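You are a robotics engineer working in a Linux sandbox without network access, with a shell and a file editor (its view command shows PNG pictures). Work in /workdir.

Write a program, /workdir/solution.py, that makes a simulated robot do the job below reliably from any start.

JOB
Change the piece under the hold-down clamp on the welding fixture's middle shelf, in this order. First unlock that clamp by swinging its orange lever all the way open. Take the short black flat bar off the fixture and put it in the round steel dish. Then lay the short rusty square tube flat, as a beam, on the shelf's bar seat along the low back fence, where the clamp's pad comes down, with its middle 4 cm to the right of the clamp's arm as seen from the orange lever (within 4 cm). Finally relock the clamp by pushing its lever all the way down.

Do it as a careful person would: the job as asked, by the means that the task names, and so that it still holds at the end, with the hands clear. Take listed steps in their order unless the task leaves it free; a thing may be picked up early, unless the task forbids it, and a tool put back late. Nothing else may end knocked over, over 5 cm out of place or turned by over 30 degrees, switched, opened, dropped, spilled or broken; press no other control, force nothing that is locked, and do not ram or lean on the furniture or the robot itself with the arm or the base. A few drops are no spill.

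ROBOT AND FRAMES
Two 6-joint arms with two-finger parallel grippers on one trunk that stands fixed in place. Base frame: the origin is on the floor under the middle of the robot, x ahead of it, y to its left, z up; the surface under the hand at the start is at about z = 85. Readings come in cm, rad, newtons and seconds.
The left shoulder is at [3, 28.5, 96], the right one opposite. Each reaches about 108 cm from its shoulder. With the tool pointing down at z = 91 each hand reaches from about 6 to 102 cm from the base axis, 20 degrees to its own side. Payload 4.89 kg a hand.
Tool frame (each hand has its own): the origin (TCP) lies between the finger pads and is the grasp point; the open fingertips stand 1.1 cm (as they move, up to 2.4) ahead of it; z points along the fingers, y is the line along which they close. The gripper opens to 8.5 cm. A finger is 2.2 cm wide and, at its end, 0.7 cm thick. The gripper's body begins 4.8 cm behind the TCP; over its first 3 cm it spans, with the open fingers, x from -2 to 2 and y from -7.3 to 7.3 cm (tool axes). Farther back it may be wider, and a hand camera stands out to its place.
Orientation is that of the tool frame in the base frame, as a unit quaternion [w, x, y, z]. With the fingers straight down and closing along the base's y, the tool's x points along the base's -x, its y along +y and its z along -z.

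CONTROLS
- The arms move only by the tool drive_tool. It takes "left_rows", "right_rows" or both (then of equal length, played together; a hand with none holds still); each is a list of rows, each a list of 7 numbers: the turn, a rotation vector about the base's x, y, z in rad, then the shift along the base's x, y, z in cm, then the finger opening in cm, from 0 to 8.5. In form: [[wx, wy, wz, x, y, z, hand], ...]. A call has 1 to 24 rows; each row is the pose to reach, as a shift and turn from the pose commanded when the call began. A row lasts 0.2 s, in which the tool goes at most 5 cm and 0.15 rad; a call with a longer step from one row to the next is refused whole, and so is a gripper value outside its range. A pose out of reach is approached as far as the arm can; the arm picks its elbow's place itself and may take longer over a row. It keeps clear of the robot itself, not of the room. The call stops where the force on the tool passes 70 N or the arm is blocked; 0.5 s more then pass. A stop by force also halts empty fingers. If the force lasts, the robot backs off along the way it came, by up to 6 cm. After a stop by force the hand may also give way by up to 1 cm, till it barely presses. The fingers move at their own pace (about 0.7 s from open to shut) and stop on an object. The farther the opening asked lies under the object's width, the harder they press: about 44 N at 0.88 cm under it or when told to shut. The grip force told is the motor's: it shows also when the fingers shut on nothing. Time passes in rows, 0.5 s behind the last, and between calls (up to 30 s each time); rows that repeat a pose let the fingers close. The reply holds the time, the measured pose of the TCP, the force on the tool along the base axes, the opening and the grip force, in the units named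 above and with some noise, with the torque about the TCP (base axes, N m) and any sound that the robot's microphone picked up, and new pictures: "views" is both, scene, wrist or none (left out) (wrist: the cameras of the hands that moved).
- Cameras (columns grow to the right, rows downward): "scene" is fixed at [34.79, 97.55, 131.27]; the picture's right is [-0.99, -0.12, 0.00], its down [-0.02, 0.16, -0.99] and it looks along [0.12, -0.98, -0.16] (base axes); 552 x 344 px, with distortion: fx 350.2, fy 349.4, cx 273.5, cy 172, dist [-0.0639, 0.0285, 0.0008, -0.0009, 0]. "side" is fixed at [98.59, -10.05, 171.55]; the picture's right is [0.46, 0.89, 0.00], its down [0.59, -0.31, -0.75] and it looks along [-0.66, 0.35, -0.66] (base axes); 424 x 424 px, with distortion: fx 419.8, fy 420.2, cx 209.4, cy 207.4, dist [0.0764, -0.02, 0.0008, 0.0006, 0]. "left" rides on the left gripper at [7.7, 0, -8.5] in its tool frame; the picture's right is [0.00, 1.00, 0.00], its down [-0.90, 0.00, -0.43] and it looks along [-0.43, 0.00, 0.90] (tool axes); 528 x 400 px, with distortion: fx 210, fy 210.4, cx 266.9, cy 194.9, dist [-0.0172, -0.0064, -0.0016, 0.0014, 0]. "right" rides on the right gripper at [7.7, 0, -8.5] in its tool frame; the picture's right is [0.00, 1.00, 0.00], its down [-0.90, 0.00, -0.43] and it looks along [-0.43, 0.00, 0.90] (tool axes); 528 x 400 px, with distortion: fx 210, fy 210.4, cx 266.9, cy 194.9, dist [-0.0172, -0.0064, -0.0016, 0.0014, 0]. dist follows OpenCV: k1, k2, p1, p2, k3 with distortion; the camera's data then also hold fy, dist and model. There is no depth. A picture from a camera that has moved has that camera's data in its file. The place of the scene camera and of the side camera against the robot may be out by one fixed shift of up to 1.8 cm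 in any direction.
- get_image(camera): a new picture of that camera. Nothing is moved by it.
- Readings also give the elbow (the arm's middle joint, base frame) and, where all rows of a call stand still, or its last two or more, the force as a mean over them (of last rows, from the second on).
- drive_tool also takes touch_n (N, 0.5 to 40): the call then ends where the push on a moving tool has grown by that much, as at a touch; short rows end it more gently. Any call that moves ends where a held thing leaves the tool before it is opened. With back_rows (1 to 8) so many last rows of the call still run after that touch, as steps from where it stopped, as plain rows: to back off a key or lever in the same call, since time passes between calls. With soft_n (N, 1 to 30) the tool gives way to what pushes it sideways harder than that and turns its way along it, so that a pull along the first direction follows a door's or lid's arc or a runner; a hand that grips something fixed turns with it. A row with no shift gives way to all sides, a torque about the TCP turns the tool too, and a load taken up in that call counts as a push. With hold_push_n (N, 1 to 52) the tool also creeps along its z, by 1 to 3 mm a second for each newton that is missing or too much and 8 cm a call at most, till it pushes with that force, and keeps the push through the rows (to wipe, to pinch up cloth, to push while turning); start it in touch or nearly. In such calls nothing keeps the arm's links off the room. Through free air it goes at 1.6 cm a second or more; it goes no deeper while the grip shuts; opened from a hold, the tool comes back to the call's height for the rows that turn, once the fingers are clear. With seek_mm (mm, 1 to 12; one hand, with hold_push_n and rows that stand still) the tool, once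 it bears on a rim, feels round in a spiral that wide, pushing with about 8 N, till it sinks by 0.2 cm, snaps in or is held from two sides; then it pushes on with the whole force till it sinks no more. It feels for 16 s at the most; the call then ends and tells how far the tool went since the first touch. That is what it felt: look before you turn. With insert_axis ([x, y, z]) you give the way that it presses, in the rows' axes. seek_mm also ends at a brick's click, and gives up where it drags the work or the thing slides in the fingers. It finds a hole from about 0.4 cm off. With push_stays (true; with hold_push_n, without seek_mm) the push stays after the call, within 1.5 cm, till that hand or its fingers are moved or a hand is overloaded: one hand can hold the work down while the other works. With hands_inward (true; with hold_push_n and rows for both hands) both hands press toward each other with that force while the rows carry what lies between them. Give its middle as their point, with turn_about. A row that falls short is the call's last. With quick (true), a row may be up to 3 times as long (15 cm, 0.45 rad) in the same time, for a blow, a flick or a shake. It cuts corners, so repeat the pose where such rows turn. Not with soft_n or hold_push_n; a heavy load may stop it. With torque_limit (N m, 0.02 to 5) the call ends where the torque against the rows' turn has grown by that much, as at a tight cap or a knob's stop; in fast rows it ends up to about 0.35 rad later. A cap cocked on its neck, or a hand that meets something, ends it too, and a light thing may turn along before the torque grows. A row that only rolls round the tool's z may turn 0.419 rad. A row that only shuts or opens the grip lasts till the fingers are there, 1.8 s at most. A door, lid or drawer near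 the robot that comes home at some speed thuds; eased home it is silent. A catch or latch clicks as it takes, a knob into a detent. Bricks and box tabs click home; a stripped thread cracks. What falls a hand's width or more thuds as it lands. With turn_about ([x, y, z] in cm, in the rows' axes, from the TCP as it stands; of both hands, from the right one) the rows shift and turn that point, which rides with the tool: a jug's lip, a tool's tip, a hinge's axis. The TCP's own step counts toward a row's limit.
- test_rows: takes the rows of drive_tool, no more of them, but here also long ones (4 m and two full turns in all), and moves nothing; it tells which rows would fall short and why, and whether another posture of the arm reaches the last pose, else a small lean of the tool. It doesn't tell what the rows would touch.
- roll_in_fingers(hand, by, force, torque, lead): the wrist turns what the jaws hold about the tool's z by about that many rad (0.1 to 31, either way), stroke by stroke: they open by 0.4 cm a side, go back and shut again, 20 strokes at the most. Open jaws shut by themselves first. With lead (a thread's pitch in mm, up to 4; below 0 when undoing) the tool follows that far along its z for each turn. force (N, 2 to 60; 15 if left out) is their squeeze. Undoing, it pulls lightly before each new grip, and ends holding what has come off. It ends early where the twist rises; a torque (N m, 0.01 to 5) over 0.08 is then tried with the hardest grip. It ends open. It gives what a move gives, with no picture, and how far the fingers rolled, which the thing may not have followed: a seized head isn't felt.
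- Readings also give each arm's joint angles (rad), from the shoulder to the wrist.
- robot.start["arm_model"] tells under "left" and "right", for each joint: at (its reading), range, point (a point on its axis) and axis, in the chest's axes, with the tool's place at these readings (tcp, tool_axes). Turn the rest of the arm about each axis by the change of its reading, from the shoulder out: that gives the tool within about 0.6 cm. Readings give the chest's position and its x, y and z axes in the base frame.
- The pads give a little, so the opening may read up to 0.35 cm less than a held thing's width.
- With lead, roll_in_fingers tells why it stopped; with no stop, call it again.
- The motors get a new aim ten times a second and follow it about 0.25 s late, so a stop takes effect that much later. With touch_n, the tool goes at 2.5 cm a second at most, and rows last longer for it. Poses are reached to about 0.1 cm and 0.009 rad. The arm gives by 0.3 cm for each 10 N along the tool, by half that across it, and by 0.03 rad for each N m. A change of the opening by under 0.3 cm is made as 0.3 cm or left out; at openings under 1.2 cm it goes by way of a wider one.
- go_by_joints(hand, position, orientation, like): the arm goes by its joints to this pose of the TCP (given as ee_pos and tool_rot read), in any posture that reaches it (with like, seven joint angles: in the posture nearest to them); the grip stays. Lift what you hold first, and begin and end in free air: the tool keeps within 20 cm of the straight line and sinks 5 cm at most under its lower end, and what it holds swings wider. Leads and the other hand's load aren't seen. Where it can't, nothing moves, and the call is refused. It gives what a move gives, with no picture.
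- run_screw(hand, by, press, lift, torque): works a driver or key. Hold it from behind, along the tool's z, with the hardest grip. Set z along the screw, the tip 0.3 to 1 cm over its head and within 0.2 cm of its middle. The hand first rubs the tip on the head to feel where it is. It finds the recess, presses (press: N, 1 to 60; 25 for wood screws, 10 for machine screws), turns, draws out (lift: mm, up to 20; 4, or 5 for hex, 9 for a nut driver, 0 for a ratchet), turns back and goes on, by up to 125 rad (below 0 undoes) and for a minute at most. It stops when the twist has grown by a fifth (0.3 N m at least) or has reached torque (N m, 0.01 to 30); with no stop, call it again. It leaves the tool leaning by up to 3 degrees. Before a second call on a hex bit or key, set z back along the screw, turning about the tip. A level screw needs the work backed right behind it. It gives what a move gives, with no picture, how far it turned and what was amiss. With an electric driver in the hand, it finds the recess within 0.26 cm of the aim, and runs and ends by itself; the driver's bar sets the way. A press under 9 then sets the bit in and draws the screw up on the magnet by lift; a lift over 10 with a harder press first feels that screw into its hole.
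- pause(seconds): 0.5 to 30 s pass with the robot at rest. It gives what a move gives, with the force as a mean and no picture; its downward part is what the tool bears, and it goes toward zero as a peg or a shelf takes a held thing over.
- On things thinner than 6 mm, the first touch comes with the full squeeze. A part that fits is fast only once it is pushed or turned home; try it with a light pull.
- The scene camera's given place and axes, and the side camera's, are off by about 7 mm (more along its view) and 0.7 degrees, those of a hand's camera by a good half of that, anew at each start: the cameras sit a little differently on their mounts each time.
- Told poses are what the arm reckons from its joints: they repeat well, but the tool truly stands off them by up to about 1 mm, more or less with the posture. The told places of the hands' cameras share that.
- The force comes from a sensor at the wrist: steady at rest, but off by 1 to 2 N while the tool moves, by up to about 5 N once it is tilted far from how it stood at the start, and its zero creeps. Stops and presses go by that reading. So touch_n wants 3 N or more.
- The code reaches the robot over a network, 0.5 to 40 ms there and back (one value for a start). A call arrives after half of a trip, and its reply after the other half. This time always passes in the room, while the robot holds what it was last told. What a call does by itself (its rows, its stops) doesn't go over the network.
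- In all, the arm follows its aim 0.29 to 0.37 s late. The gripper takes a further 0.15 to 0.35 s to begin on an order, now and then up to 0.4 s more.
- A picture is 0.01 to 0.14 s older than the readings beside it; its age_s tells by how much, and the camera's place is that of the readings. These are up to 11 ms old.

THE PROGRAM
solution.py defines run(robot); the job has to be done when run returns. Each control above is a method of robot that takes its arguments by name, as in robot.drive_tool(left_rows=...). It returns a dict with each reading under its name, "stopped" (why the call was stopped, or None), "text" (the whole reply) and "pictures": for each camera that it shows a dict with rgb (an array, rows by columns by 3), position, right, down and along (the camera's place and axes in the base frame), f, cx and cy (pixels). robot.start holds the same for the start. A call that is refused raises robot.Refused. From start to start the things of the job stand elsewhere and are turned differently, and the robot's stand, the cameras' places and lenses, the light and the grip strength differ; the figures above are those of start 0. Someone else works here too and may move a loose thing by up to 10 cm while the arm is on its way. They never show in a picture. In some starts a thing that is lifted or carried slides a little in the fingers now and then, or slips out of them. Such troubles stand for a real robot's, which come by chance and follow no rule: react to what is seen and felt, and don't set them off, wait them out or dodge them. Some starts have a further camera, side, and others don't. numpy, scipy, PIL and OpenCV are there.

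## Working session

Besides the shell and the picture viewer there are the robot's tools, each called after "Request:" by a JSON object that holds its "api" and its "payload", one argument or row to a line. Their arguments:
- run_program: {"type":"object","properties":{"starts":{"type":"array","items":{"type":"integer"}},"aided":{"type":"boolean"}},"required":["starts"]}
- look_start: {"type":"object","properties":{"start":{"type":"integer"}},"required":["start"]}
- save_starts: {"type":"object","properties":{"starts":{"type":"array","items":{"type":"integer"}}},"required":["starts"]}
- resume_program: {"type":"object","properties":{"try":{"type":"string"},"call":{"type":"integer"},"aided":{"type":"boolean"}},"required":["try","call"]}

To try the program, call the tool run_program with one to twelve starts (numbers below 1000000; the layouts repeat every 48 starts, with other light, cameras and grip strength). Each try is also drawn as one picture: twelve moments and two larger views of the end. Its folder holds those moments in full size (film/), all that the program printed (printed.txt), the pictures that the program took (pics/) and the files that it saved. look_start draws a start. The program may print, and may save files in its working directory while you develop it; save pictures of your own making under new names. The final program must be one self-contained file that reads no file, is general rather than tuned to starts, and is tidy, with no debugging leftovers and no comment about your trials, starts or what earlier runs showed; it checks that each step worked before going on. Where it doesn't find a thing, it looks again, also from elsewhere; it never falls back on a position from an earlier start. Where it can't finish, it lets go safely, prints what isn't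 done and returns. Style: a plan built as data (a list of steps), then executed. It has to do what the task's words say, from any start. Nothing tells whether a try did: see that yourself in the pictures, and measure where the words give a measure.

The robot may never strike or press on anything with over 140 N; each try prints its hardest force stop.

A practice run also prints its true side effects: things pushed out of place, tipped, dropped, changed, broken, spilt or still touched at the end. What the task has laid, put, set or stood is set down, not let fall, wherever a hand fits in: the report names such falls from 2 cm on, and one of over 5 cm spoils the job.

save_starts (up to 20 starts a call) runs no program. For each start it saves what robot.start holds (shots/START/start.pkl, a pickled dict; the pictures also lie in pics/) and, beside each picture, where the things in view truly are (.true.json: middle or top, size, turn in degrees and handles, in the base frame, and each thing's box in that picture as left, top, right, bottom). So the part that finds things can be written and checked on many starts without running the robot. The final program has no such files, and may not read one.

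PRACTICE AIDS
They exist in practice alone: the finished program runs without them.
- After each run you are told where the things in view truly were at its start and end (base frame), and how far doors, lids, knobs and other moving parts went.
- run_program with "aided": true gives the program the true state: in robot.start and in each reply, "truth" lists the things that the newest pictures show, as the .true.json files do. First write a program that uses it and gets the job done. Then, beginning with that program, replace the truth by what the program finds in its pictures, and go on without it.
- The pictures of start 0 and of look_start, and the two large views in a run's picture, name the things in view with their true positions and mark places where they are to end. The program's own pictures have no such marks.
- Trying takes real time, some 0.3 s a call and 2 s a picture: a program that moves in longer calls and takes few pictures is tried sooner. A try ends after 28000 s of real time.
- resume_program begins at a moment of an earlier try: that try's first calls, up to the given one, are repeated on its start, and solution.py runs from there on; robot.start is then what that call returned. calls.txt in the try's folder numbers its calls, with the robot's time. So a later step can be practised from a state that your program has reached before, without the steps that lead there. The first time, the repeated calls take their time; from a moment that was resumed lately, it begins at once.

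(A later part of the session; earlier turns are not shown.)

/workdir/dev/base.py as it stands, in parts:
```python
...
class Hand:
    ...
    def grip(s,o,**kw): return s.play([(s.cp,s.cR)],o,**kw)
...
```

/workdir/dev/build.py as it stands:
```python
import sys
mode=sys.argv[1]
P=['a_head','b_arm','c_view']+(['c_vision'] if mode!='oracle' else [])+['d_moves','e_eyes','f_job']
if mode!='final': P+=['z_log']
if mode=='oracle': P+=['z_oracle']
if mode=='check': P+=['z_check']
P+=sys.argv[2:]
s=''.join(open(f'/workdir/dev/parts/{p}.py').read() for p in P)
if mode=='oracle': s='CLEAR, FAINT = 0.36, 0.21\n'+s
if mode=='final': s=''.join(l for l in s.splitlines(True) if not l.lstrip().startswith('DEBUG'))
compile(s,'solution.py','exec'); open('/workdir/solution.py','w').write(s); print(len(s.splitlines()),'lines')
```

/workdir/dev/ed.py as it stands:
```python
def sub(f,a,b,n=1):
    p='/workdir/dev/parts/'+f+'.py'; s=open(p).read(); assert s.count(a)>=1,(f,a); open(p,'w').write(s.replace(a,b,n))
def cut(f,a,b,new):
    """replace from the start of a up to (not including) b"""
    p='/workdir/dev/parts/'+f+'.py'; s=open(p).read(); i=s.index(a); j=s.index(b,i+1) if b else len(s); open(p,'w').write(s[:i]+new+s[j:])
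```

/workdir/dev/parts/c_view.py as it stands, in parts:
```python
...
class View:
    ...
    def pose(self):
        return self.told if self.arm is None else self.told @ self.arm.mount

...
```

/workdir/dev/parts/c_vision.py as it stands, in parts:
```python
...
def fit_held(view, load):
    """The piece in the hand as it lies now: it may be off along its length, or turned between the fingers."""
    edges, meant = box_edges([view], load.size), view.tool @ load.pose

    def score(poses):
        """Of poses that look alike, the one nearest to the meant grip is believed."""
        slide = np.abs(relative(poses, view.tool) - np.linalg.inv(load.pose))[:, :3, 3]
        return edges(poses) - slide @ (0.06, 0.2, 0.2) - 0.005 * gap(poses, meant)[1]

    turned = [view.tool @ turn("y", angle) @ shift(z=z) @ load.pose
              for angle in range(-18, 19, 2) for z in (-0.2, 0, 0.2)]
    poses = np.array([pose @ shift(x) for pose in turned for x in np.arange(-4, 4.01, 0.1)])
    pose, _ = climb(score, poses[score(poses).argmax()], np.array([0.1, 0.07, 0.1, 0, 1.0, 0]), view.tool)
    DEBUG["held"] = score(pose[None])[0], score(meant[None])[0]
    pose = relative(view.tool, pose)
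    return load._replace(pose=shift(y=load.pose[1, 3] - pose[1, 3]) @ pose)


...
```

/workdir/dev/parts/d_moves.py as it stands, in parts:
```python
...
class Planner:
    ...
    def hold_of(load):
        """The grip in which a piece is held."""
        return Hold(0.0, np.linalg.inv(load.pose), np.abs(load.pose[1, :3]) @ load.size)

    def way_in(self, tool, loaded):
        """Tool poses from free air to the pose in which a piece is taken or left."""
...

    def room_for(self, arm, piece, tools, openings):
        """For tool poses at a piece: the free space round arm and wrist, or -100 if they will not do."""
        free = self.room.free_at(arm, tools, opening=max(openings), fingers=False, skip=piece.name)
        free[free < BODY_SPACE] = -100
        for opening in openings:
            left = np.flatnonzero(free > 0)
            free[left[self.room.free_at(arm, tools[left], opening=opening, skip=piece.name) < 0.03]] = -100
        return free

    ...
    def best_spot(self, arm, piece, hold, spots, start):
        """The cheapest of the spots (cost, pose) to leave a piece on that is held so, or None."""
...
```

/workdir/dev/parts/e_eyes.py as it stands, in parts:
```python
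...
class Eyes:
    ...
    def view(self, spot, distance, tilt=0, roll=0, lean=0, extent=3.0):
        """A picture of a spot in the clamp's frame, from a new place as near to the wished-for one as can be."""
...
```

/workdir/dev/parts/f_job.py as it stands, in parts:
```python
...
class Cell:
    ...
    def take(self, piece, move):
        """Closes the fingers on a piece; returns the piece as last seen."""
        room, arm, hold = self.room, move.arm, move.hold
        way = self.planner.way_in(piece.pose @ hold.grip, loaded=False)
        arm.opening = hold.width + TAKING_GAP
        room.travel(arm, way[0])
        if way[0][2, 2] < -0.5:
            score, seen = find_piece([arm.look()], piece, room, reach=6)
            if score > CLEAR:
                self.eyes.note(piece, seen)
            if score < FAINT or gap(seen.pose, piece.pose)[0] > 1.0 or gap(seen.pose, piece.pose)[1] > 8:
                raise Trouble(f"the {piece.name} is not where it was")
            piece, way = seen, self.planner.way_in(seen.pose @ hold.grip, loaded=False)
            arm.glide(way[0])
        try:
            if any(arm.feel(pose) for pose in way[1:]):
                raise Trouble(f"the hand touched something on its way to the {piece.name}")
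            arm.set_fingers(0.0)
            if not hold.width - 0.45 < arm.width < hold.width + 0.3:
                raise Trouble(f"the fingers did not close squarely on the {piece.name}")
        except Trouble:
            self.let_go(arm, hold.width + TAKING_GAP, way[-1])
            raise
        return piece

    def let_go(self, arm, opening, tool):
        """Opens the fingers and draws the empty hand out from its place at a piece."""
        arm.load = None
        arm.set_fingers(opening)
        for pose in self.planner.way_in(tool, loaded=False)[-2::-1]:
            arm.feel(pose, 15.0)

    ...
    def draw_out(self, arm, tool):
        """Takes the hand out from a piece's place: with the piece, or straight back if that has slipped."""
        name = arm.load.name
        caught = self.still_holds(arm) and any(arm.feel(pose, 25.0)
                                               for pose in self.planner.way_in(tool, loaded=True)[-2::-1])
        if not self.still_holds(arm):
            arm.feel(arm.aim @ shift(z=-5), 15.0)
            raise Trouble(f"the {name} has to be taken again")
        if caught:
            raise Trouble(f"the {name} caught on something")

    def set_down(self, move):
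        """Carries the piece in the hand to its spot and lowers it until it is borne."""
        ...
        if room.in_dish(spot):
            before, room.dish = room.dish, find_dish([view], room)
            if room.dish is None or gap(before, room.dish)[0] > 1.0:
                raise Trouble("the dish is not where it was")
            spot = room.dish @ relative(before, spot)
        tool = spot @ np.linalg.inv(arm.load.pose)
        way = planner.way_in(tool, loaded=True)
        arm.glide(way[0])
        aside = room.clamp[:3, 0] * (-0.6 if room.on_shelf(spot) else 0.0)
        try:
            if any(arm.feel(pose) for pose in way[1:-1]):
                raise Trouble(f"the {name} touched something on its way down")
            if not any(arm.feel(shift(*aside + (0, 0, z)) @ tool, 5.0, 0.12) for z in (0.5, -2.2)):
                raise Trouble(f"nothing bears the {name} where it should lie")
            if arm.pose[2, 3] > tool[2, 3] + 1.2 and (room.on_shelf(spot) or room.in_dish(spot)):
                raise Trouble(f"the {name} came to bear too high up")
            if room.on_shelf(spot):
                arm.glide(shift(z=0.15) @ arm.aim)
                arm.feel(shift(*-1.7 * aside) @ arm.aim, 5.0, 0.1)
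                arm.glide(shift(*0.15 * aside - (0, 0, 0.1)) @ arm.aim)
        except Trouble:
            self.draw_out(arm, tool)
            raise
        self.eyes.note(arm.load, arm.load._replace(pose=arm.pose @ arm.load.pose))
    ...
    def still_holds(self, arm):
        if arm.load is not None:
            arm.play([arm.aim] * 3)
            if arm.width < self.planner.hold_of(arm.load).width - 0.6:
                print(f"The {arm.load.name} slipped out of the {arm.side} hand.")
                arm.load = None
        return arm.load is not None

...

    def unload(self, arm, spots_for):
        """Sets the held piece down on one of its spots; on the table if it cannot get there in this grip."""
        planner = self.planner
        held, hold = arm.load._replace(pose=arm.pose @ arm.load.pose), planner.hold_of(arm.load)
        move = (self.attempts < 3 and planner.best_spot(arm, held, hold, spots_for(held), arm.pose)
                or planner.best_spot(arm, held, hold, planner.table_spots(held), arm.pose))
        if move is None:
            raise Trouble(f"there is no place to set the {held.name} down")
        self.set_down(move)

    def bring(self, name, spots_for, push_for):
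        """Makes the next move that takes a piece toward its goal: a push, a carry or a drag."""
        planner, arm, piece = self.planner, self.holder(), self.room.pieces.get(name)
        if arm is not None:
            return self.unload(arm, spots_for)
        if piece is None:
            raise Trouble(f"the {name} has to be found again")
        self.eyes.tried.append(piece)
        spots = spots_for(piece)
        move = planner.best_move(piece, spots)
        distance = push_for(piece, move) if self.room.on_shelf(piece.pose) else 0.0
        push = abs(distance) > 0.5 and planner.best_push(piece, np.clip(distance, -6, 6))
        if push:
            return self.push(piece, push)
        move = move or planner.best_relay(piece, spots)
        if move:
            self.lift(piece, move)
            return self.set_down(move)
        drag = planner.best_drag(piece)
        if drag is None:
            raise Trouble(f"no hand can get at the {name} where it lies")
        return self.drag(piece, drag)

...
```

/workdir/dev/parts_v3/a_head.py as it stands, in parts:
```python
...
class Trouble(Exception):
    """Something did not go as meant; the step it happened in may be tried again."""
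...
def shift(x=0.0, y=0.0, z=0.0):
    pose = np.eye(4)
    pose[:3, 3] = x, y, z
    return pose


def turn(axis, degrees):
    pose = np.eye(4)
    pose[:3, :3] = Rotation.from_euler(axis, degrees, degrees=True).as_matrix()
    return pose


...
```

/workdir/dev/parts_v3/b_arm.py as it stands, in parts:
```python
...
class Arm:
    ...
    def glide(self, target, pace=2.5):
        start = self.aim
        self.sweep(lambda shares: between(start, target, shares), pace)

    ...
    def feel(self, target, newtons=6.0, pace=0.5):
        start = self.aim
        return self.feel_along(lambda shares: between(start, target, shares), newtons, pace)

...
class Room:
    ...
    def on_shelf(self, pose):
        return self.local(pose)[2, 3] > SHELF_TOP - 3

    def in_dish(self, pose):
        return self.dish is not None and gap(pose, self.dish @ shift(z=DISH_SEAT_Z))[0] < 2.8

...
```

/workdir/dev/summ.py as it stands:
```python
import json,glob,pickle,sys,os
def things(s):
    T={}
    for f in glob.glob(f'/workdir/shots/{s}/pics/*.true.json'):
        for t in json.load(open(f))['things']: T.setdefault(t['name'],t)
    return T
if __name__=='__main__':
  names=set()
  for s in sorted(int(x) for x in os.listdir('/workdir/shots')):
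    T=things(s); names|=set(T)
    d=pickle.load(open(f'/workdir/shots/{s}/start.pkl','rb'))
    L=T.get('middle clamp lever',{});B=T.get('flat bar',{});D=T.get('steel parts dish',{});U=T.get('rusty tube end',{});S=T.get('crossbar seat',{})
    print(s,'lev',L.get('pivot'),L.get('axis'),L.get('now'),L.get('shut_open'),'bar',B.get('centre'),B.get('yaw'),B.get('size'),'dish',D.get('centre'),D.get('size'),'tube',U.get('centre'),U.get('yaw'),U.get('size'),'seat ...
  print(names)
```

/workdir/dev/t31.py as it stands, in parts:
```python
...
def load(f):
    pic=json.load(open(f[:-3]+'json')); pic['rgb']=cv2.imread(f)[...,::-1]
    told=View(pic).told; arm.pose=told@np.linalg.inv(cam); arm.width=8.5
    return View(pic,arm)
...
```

```bash
cd /workdir/dev && cp -r parts parts_v4 && python - <<'EOF'
from ed import *
sub('c_vision','''    """The piece in the hand as it lies now: it may be off along its length, or turned between the fingers."""''',
'''    """The piece in the hand as it lies now: it may have slid along or out, or turned between the fingers."""''')
sub('c_vision','''        return edges(poses) - slide @ (0.06, 0.2, 0.2) - 0.005 * gap(poses, meant)[1]

    turned = [view.tool @ turn("y", angle) @ shift(z=z) @ load.pose
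              for angle in range(-18, 19, 2) for z in (-0.2, 0, 0.2)]
    poses = np.array([pose @ shift(x) for pose in turned for x in np.arange(-4, 4.01, 0.1)])
''','''        return (edges(poses) - 0.06 * slide[:, 0] - 0.2 * np.minimum(slide[:, 1] + slide[:, 2], 0.95)
                - 0.005 * gap(poses, meant)[1])

    turned = np.array([view.tool @ turn("y", angle) @ shift(z=z) @ load.pose
                       for angle in range(-18, 19, 2) for z in np.arange(-0.2, 2.1, 0.2)])
    poses = (turned[:, None] @ [shift(x) for x in np.arange(-4, 4.01, 0.1)]).reshape(-1, 4, 4)
''')
sub('f_job','''        arm.glide(way[0])
        aside = room.clamp''','''        aside = room.clamp''')
sub('f_job','''            if any(arm.feel(pose) for pose in way[1:-1]):
                raise Trouble(f"the {name} touched something on its way down")''','''            if any(arm.feel(pose) for pose in way[:-1]):
                raise Trouble(f"the {name} touched something on its way down")''')
sub('f_job','''            if arm.pose[2, 3] > tool[2, 3] + 1.2 and (room.on_shelf(spot) or room.in_dish(spot)):
                raise Trouble(f"the {name} came to bear too high up")''','''            if room.in_dish(spot) and arm.pose[2, 3] > tool[2, 3] + 1.2 and self.attempts == 1:
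                raise Trouble(f"the {name} seems to bear on the dish's rim")''')
cut('f_job','    def unload(self, arm, spots_for):','    def bring(self','''    def unload(self, arm, spots_for):
        """Sets the held piece down on one of its spots; on the table if it cannot get there in this grip.

        If it has turned so that the fingertips stand out below it, these come to bear instead.
        """
        planner = self.planner
        held, hold = arm.load._replace(pose=arm.pose @ arm.load.pose), planner.hold_of(arm.load)
        choices = [(spots_for, 0.0), (spots_for, 0.4)] if self.attempts < 3 else []
        for spots, rise in choices + [(planner.table_spots, rise) for rise in (0.0, 0.5, 1.2)]:
            raised = [(cost, shift(z=rise) @ pose) for cost, pose in spots(held)]
            move = raised and planner.best_spot(arm, held, hold, raised, arm.pose)
            if move:
                return self.set_down(move)
        raise Trouble(f"there is no place to set the {held.name} down")

''')
EOF
cat ed.py; sed -n '/def set_down/,/def bring(/p' parts/f_job.py; cat mock.py
```

```text
def sub(f,a,b,n=1):
    p='/workdir/dev/parts/'+f+'.py'; s=open(p).read(); assert s.count(a)>=1,(f,a); open(p,'w').write(s.replace(a,b,n))
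def cut(f,a,b,new):
    """replace from the start of a up to (not including) b"""
    p='/workdir/dev/parts/'+f+'.py'; s=open(p).read(); i=s.index(a); j=s.index(b,i+1) if b else len(s); open(p,'w').write(s[:i]+new+s[j:])
    def set_down(self, move):
        """Carries the piece in the hand to its spot and lowers it until it is borne."""
        room, planner, arm, spot = self.room, self.planner, move.arm, move.spot
        name, self.attempts = arm.load.name, self.attempts + 1
        room.travel(arm, planner.way_in(spot @ np.linalg.inv(arm.load.pose), loaded=True)[0])
        view = arm.look()
        arm.load = fit_held(view, arm.load)
        if room.in_dish(spot):
            before, room.dish = room.dish, find_dish([view], room)
            if room.dish is None or gap(before, room.dish)[0] > 1.0:
                raise Trouble("the dish is not where it was")
            spot = room.dish @ relative(before, spot)
        tool = spot @ np.linalg.inv(arm.load.pose)
        way = planner.way_in(tool, loaded=True)
        aside = room.clamp[:3, 0] * (-0.6 if room.on_shelf(spot) else 0.0)
        try:
            if any(arm.feel(pose) for pose in way[:-1]):
                raise Trouble(f"the {name} touched something on its way down")
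            if not any(arm.feel(shift(*aside + (0, 0, z)) @ tool, 5.0, 0.12) for z in (0.5, -2.2)):
                raise Trouble(f"nothing bears the {name} where it should lie")
            if room.in_dish(spot) and arm.pose[2, 3] > tool[2, 3] + 1.2 and self.attempts == 1:
                raise Trouble(f"the {name} seems to bear on the dish's rim")
            if room.on_shelf(spot):
                arm.glide(shift(z=0.15) @ arm.aim)
                arm.feel(shift(*-1.7 * aside) @ arm.aim, 5.0, 0.1)
                arm.glide(shift(*0.15 * aside - (0, 0, 0.1)) @ arm.aim)
        except Trouble:
            self.draw_out(arm, tool)
            raise
        self.eyes.note(arm.load, arm.load._replace(pose=arm.pose @ arm.load.pose))
        self.let_go(arm, move.hold.width + LEAVING_GAP, arm.aim)

    def still_holds(self, arm):
        if arm.load is not None:
            arm.play([arm.aim] * 3)
            if arm.width < self.planner.hold_of(arm.load).width - 0.6:
                print(f"The {arm.load.name} slipped out of the {arm.side} hand.")
                arm.load = None
        return arm.load is not None

    def holder(self):
        """The arm that holds a piece, if any does."""
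        return next((arm for arm in self.room.arms if self.still_holds(arm)), None)

    def unload(self, arm, spots_for):
        """Sets the held piece down on one of its spots; on the table if it cannot get there in this grip.

        If it has turned so that the fingertips stand out below it, these come to bear instead.
        """
        planner = self.planner
        held, hold = arm.load._replace(pose=arm.pose @ arm.load.pose), planner.hold_of(arm.load)
        choices = [(spots_for, 0.0), (spots_for, 0.4)] if self.attempts < 3 else []
        for spots, rise in choices + [(planner.table_spots, rise) for rise in (0.0, 0.5, 1.2)]:
            raised = [(cost, shift(z=rise) @ pose) for cost, pose in spots(held)]
            move = raised and planner.best_spot(arm, held, hold, raised, arm.pose)
            if move:
                return self.set_down(move)
        raise Trouble(f"there is no place to set the {held.name} down")

    def bring(self, name, spots_for, push_for):
"""Kinematic stand-in for the robot: tests planning and routing offline."""
import pickle,sys,time,os,io,contextlib,subprocess
import numpy as np
sys.path.insert(0,'/workdir/dev')
from summ import things
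SRC=''.join(open(f'/workdir/dev/parts/{p}.py').read() for p in ['a_head','b_arm','c_view','d_moves','e_eyes','f_job','z_log','z_oracle'])
SRC='CLEAR, FAINT = 0.36, 0.21\n'+SRC.replace('_pk.dump(','(lambda *a:0)(').replace('open(f"view_{_N[0]:03d}.pkl", "wb")','0').replace('"log.txt"','_LOGF')
def trial(s,seed=None,kind=None):
    G={'_LOGF':f'/tmp/mock_{s}_{seed}.txt'}
    if os.path.exists(G['_LOGF']): os.remove(G['_LOGF'])
    exec(compile(SRC,'mocksrc','exec'),G); globals().update({k:G[k] for k in 'shift turn apply relative heading gap corners resting BAR TUBE Rotation Linkage box_distance piece_balls ball_distance'.split()})
    rng=np.random.default_rng([s,seed or 0])
    class M:
        class Refused(Exception): pass
        def __init__(m):
            m.start=pickle.load(open(f'/workdir/shots/{s}/start.pkl','rb')); T=things(s)
            m.C=shift(*T['middle clamp lever']['pivot']); m.lever=0.; m.dish=np.array(T['steel parts dish']['centre'],float); t=T['rusty tube end']
            m.P={'flat bar':BAR._replace(pose=m.C@shift(9.1,-3.8,-6.2)@turn('z',90)),'rusty tube end':TUBE._replace(pose=shift(*t['centre'][:2],86.25)@turn('z',t['yaw']))}
            m.pose={};m.w={};m.held={};m.clock=0;m.ev=[];m.L={k:Linkage(m.start,k) for k in('left','right')}
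            for k in m.L:
                w,x,y,z=m.start[k+'_tool_rot']; p=shift(*m.start[k+'_ee_pos']); p[:3,:3]=Rotation.from_quat([x,y,z,w]).as_matrix(); m.pose[k]=p; m.w[k]=8.5; m.held[k]=None
            m.todo=kind; m.slip_at=rng.uniform(0,1)
        def loc(m,p): return relative(m.C,p)
        def support(m,p):
            l=m.loc(p.pose)[:3,3]
            if l[2]>-9 and -5.5<l[0]<15 and -8.4<l[1]<6.2: return 112.3
            if np.hypot(*(p.pose[:2,3]-m.dish[:2]))<2: return 86.8
            return 86.2 if 1<l[0]<20 and -44<l[1]<48 else 85.
        def settle(m,n):
            p=m.P[n]; q=p._replace(pose=shift(*p.pose[:3,3])@turn('z',heading(p.pose))); m.P[n]=q._replace(pose=resting(q,q.pose,m.support(q)))
        def scatter(m,n):
            q=m.P[n]
            for _ in range(200):
                m.P[n]=q._replace(pose=shift(*rng.normal(0,2.5,2))@shift(*q.pose[:3,3])@turn('z',heading(q.pose)+rng.normal(0,35))); m.settle(n)
                b=piece_balls(m.P[n]); l=apply(np.linalg.inv(m.C),b[:,:3])
                if (box_distance(l,G['FIXTURE_BOXES'][2:]+G['OPEN_CLAMP_BOXES'])>b[:,3]*.75).all() and l[:,0].mean()>-28 and (np.hypot(*(b[:,:2]-m.dish[:2]).T).min()>8.3 or b[0,2]>100): return
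        def free(m,p,n):
            l=apply(np.linalg.inv(m.C),corners(p))
            if m.loc(p.pose)[2,3]>-9: return l[:,0].min()>3.4 and l[:,0].max()<11.85 and -7<l[:,1].mean()<5
            b=piece_balls(p)
            return l[:,0].max()<-0.5 and l[:,0].min()>-29 and np.hypot(*(b[:,:2]-m.dish[:2]).T).min()>9.2 and all(ball_distance(b[:,:3],piece_balls(o)).min()>2 for k,o in m.P.items() if k!=n)
        def nudge(m,what):
            for _ in range(300):
                a=rng.uniform(0,7); d=shift(*rng.uniform(3,10)*np.array([np.cos(a),np.sin(a)]))
                if what=='dish':
                    c=m.dish+d[:3,3]; l=c-m.C[:3,3]
                    if -23<l[0]<-7.7 and l[1]>-50 and np.hypot(*(piece_balls(m.P['rusty tube end'])[:,:2]-c[:2]).T).min()>9.2: m.dish=c; m.ev.append(f'dish->{np.round(l[:2])}'); return
                else:
                    p=m.P[what]; q=p._replace(pose=d@p.pose@turn('z',rng.uniform(-25,25)*(what!='flat bar' or .3)))
                    if m.free(q,what): m.P[what]=q; m.ev.append(f'{what}->{np.round(m.loc(q.pose)[:2,3],1)} {heading(q.pose):.0f}'); return
        def reply(m,stop=None):
            r={'stopped':stop,'text':'','clock':m.clock}
            for k,p in m.pose.items():
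                x,y,z,w=Rotation.from_matrix(p[:3,:3]).as_quat()
                r.update({k+'_ee_pos':p[:3,3].tolist(),k+'_tool_rot':[w,x,y,z],k+'_ft_force':[0,0,0],k+'_grip_width':m.w[k],k+'_finger_force':0})
            return r
        def get_image(m,camera):
            r={'pictures':{camera:m.start['pictures'][camera]},'truth':[{'name':'middle clamp lever','pivot':m.C[:3,3],'now':m.lever},{'name':'steel parts dish','centre':m.dish}]}
            for n,p in m.P.items():
                r['truth'].append({'name':n,'centre':p.pose[:3,3],'yaw':heading(p.pose),'tilt':0,'foot_top_z':0})
            return r
        def drive_tool(m,left_rows=None,right_rows=None,touch_n=None):
            k='left' if left_rows else 'right'; rows=np.array(left_rows or right_rows); p0=m.pose[k]; prev=p0
            if len(rows)>24: raise m.Refused('rows')
            for r in rows:
                p=shift(*p0[:3,3]+r[3:6]); p[:3,:3]=Rotation.from_rotvec(r[:3]).as_matrix()@p0[:3,:3]; m.clock+=.2
                d,a=gap(prev,p)
                if d>5 or a>8.6: raise m.Refused(f'step {d} {a}')
                prev=p; back=m.L[k].posture(m.L[k].joints(p[None],-np.inf))[0][0]
                if not gap(back,p)[0]<0.3: m.ev.append('short'); continue
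                h=m.held[k]; m.pose[k]=p
                if h=='lever':
                    l=m.loc(p)[:3,3]; a=np.degrees(np.arctan2(l[2],-l[0])+np.arctan2(2.7,10.7)); m.lever=float(np.clip(a,0,58))
                    if touch_n and not -2<a<60: return m.reply('touch')
                elif h:
                    n,rel=h; q=m.P[n]._replace(pose=p@rel); m.P[n]=q; c=corners(q)
                    if touch_n and (c[:,2].min()<m.support(q)-.08 or (m.support(q)>100 and c[:,0].max()>m.C[0,3]+11.9)): return m.reply('touch')
                    if not touch_n and m.todo=='slip '+n and rng.uniform()<.04 and m.loc(q.pose)[0,3]>-28:
                        m.todo=None; m.held[k]=None; m.w[k]=0; m.scatter(n); m.ev.append(f'slip {np.round(m.loc(m.P[n].pose)[:3,3])}'); return m.reply('left the tool')
                if not h and m.w[k]<.1 and touch_n:
                    on=getattr(m,'on',None)
                    if on and p[2,3]<on[1][2,3]+.1:
                        m.P[on[0]]=m.P[on[0]]._replace(pose=shift(*(p-on[1])[:2,3])@on[2]); continue
                    if on: m.settle(on[0]); m.on=None; continue
                    if touch_n==5:
                        for n,q in m.P.items():
                            l=apply(relative(q.pose,p),[(x,y,2.4) for x in(-1.1,1.1) for y in(-.7,.7)])
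                            if (abs(l)<q.size/2).all(1).any(): m.on=(n,p,q.pose); return m.reply('touch')
                        continue
                    for n,q in m.P.items():
                        l=apply(relative(q.pose,p),[(x,y,2.4) for x in np.linspace(-1.1,1.1,9) for y in np.linspace(-.7,.7,9)]); l=l[(abs(l[:,0])<6)&(abs(l[:,1:])<q.size[1:]/2).all(1)]
                        if len(l):
                            x=l[abs(l[:,0]).argmin(),0]
                            if abs(x)<5: return m.reply('touch')
                            m.P[n]=q._replace(pose=q.pose@shift(x-6*np.sign(x)))
                if m.todo in m.P and not h and m.lever+(m.todo!='flat bar')*(m.loc(m.P['flat bar'].pose)[2,3]>-9)*-99>50 and np.linalg.norm(p[:3,3]-m.P[m.todo].pose[:3,3])<22: m.nudge(m.todo); m.todo=None
                if m.todo=='dish' and h and h!='lever' and np.linalg.norm(p[:3,3]-m.dish)<25: m.nudge('dish'); m.todo=None
            o=rows[-1][6]; p=m.pose[k]
            if o>m.w[k]+.2:
                if m.held[k] and m.held[k]!='lever': m.settle(m.held[k][0])
                m.held[k]=None; m.w[k]=o
            elif o<m.w[k] and not m.held[k]:
                w0=m.w[k]; m.w[k]=o
                if o==0:
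                    if np.linalg.norm((m.C@turn('y',m.lever)@shift(-10.5,0,-2.7))[:3,3]-p[:3,3])<1: m.held[k]='lever'; m.w[k]=1.16
                    for n,q in m.P.items():
                        g=np.stack(np.meshgrid(*[np.linspace(-a/2,a/2,int(a*4)) for a in q.size]),-1).reshape(-1,3); l=apply(relative(p,q.pose),g)
                        l=l[(abs(l[:,0])<1.1)&(l[:,2]<2.3)&(l[:,2]>-2)&(abs(l[:,1])<w0/2+.1)]
                        if len(l)>3: m.held[k]=(n,relative(p,q.pose)); m.w[k]=np.ptp(l[:,1])
            m.clock+=.5
            return m.reply()
    m=M(); t=time.time(); out=io.StringIO()
    with contextlib.redirect_stdout(out): G['run'](m)
    b=m.P['flat bar'].pose[:3,3]; l=m.loc(m.P['rusty tube end'].pose)[:3,3]
    ok=np.hypot(*(b-m.dish)[:2])<1.6 and np.linalg.norm(l-[10.5,-4,-5.55])<1 and m.lever<1 and 'Not done' not in out.getvalue()
    msgs=[x.split(': ',1)[-1] for x in out.getvalue().splitlines()]
    from itertools import groupby
    return f"{'ok  ' if ok else 'FAIL'} {s} {seed} px{m.C[0,3]:.0f},{m.C[1,3]:.0f} {kind} {sorted(set(m.ev))} {[f'{len(list(g))}x {k}' for k,g in groupby(msgs[:-1])]} {msgs[-1]}"
KINDS=['flat bar','rusty tube end','dish','slip flat bar','slip rusty tube end']
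def _one(a):
    try: return trial(*a)
    except Exception:
        import traceback; return f'CRASH {a} '+traceback.format_exc()
if __name__=='__main__':
    from multiprocessing import Pool
    kind=sys.argv[1]; seed=int(sys.argv[2]); S=[int(a) for a in sys.argv[3:]] or range(48)
    jobs=[(s,seed,None if kind=='none' else KINDS[(s+seed)%5] if kind=='any' else KINDS[int(kind)]) for s in S]
    with Pool(2) as p:
        for r in p.imap(_one,jobs): print(r,flush=True)
```

```bash
cd /workdir/dev && export OMP_NUM_THREADS=1 OPENBLAS_NUM_THREADS=1 && python - <<'EOF'
from ed import *
sub('d_moves','''    def room_for(self, arm, piece, tools, openings):''','''    def way_out(self, arm, tool, loaded):
        """The way in, backward from as far as the hand has come."""
        return [pose for pose in self.way_in(tool, loaded)[-2::-1] if gap(pose, tool)[0] > gap(arm.pose, tool)[0]]

    def room_for(self, arm, piece, tools, openings):''')
sub('f_job','''        for pose in self.planner.way_in(tool, loaded=False)[-2::-1]:''','''        for pose in self.planner.way_out(arm, tool, loaded=False):''')
sub('f_job','''        name = arm.load.name
        caught = self.still_holds(arm) and any(arm.feel(pose, 25.0)
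                                               for pose in self.planner.way_in(tool, loaded=True)[-2::-1])
''','''        name, way = arm.load.name, self.planner.way_out(arm, tool, loaded=True)
        caught = self.still_holds(arm) and any(arm.feel(pose, 25.0) for pose in way)
''')
EOF
cd .. && python dev/build.py check && time python dev/mock.py any 4 2>&1 | cut -c1-230 | grep -v "^ok .*\[\] Done" | tail -50
```

```text
1871 lines
ok   0 4 px55,19 slip rusty tube end ['slip [-17.  -6. -33.]'] ['1x the left arm was held up: left the tool.', '1x The square tube slipped out of the left hand.'] clock 252.59999999999533 calls 133 cpu 12.1
ok   1 4 px55,14 flat bar ['flat bar->[ 6.3 -5. ] 86'] [] clock 212.89999999999708 calls 110 cpu 9.0
ok   2 4 px65,24 rusty tube end ['rusty tube end->[-14.  -16.3] 7'] [] clock 210.4999999999972 calls 110 cpu 9.0
ok   3 4 px85,14 dish ['dish->[-15. -19.]'] ['1x the dish is not where it was.'] clock 296.69999999999317 calls 137 cpu 11.4
ok   4 4 px55,24 slip flat bar ['slip [  6.  -9. -32.]'] ['1x the left arm was held up: left the tool.', '1x The flat bar slipped out of the left hand.'] clock 300.4999999999932 calls 152 cpu 13.9
ok   5 4 px75,14 slip rusty tube end ['slip [-19.   7. -33.]'] ['1x the fingers did not close squarely on the square tube.'] clock 304.49999999999284 calls 144 cpu 13.4
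ok   6 4 px80,19 flat bar ['flat bar->[7.7 0.6] 91'] [] clock 308.19999999999277 calls 141 cpu 13.1
ok   7 4 px55,24 rusty tube end ['rusty tube end->[-19.1  13.2] 37'] [] clock 220.79999999999674 calls 113 cpu 10.5
ok   8 4 px50,24 dish ['dish->[-12. -43.]'] ['1x the dish is not where it was.'] clock 220.19999999999666 calls 113 cpu 8.8
ok   9 4 px60,19 slip flat bar ['slip [ -5. -25. -34.]'] ['1x the left arm was held up: left the tool.', '1x The flat bar slipped out of the left hand.'] clock 235.69999999999607 calls 126 cpu 10.4
ok   10 4 px50,19 slip rusty tube end ['slip [-26. -16. -33.]'] ['1x the fingers did not close squarely on the square tube.'] clock 221.09999999999678 calls 118 cpu 10.4
ok   11 4 px70,19 flat bar ['flat bar->[7.7 2.9] 90'] [] clock 257.09999999999513 calls 125 cpu 10.5
ok   12 4 px70,19 rusty tube end ['rusty tube end->[-17.4   4.6] -139'] [] clock 216.09999999999684 calls 110 cpu 7.7
ok   13 4 px70,9 dish ['dish->[-22. -14.]', 'short'] ['1x the dish is not where it was.'] clock 271.59999999999445 calls 134 cpu 13.6
ok   14 4 px55,14 slip flat bar ['slip [ 8. -8. -6.]'] ['1x the fingers did not close squarely on the flat bar.'] clock 220.09999999999673 calls 119 cpu 10.4
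ok   15 4 px70,19 slip rusty tube end ['slip [-12. -16. -33.]'] ['1x the left arm was held up: left the tool.', '1x The square tube slipped out of the left hand.'] clock 294.2999999999933 calls 147 cpu 17.5
ok   16 4 px55,24 flat bar ['flat bar->[8.  0.1] 87'] [] clock 234.19999999999615 calls 120 cpu 11.2
ok   17 4 px50,24 rusty tube end ['rusty tube end->[ -6.2 -24.9] -136'] [] clock 207.99999999999733 calls 109 cpu 10.8
ok   18 4 px80,29 dish ['dish->[-21. -36.]'] ['1x the dish is not where it was.'] clock 272.7999999999943 calls 133 cpu 10.4
ok   19 4 px60,29 slip flat bar ['slip [ 5. -8. -6.]'] ['1x The flat bar slipped out of the left hand.', '1x the flat bar has to be taken again.'] clock 231.59999999999627 calls 127 cpu 11.7
ok   20 4 px55,14 slip rusty tube end ['slip [-13.   4. -33.]'] ['1x the left arm was held up: left the tool.', '1x The square tube slipped out of the left hand.'] clock 247.39999999999557 calls 131 cpu 13.3
ok   21 4 px50,19 flat bar ['flat bar->[ 5.3 -5.5] 91'] [] clock 201.49999999999758 calls 108 cpu 9.4
ok   22 4 px70,19 rusty tube end ['rusty tube end->[-22.5  11.5] -59'] [] clock 206.29999999999734 calls 106 cpu 11.0
ok   23 4 px65,24 dish ['dish->[-10. -37.]'] ['1x the dish is not where it was.'] clock 204.99999999999739 calls 109 cpu 8.1
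ok   24 4 px50,19 slip flat bar ['slip [ -1. -16. -34.]'] ['1x the left arm was held up: left the tool.', '1x The flat bar slipped out of the left hand.'] clock 241.09999999999582 calls 132 cpu 11.3
ok   25 4 px55,24 slip rusty tube end ['slip [ -3. -18. -33.]'] ['1x the left arm was held up: left the tool.', '1x The square tube slipped out of the left hand.'] clock 299.3999999999931 calls 150 cpu 16.1
ok   26 4 px55,24 flat bar ['flat bar->[ 5.9 -1. ] 89'] [] clock 251.5999999999954 calls 124 cpu 15.8
ok   27 4 px50,19 rusty tube end ['rusty tube end->[-17.   -9.1] -111'] [] clock 218.59999999999678 calls 111 cpu 9.5
ok   28 4 px80,19 dish ['dish->[-18. -49.]'] ['1x the dish is not where it was.'] clock 269.5999999999944 calls 131 cpu 10.3
ok   29 4 px65,14 slip flat bar ['slip [ -9. -23. -34.]'] ['1x the left arm was held up: left the tool.', '1x The flat bar slipped out of the left hand.'] clock 256.9999999999951 calls 135 cpu 12.2
ok   30 4 px50,19 slip rusty tube end ['slip [-23.  -8. -33.]'] ['1x The square tube slipped out of the left hand.', '1x the square tube has to be taken again.'] clock 249.79999999999544 calls 131 cpu 10.8
ok   31 4 px55,24 flat bar ['flat bar->[7.1 4.9] 85'] [] clock 263.39999999999475 calls 131 cpu 17.7
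ok   32 4 px50,19 rusty tube end ['rusty tube end->[-8.7 -6.4] 150'] [] clock 211.59999999999712 calls 109 cpu 10.8
ok   33 4 px55,19 dish ['dish->[-16. -31.]'] ['1x the dish is not where it was.'] clock 202.59999999999752 calls 109 cpu 9.0
ok   34 4 px50,19 slip flat bar ['slip [ 8. -2. -6.]'] ['1x the fingers did not close squarely on the flat bar.'] clock 241.9999999999958 calls 132 cpu 12.8
ok   35 4 px60,19 slip rusty tube end ['slip [-24.   2. -33.]'] ['1x The square tube slipped out of the left hand.', '1x the square tube has to be taken again.'] clock 251.49999999999534 calls 130 cpu 12.0
ok   36 4 px55,14 flat bar ['flat bar->[ 5.9 -0.8] 87'] [] clock 242.59999999999576 calls 120 cpu 15.7
ok   37 4 px50,9 rusty tube end ['rusty tube end->[-23.3  -1.9] 34'] [] clock 211.79999999999706 calls 113 cpu 10.0
ok   38 4 px55,19 dish ['dish->[-16. -34.]'] ['1x the dish is not where it was.'] clock 222.19999999999672 calls 111 cpu 7.9
ok   39 4 px50,19 slip flat bar ['slip [-21. -43. -34.]'] [] clock 280.69999999999413 calls 143 cpu 15.8
ok   40 4 px85,14 slip rusty tube end ['slip [ -3. -12. -33.]'] ['1x the left arm was held up: left the tool.', '1x The square tube slipped out of the left hand.'] clock 329.7999999999917 calls 156 cpu 16.8
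ok   41 4 px55,24 flat bar ['flat bar->[6.  0.1] 86'] [] clock 248.39999999999554 calls 126 cpu 14.5
ok   42 4 px55,24 rusty tube end ['rusty tube end->[-19.1  -0.2] -40'] [] clock 204.19999999999746 calls 107 cpu 9.1
ok   43 4 px70,19 dish ['dish->[-20. -39.]'] ['1x the dish is not where it was.'] clock 209.39999999999722 calls 109 cpu 8.2
ok   44 4 px55,14 slip flat bar ['slip [10. -7. -6.]'] ['1x The flat bar slipped out of the left hand.', '1x the flat bar has to be taken again.'] clock 231.89999999999628 calls 127 cpu 13.4
ok   45 4 px50,19 slip rusty tube end ['slip [-24.   9. -33.]'] ['1x the left arm was held up: left the tool.', '1x The square tube slipped out of the left hand.'] clock 237.69999999999595 calls 130 cpu 15.6
ok   46 4 px80,19 flat bar ['flat bar->[ 9.9 -0.6] 91'] [] clock 298.19999999999317 calls 138 cpu 12.6
ok   47 4 px50,19 rusty tube end ['rusty tube end->[-7.8 -6.7] 127'] [] clock 268.2999999999947 calls 136 cpu 16.2
real	4m58.981s
user	9m21.105s
sys	0m12.719s
```

Request:
{"api": "resume_program", "payload": {
  "try": "025_start2002",
  "call": 0,
  "aided": true
}}

```text
refused: call: 1 to 154 in that try
```

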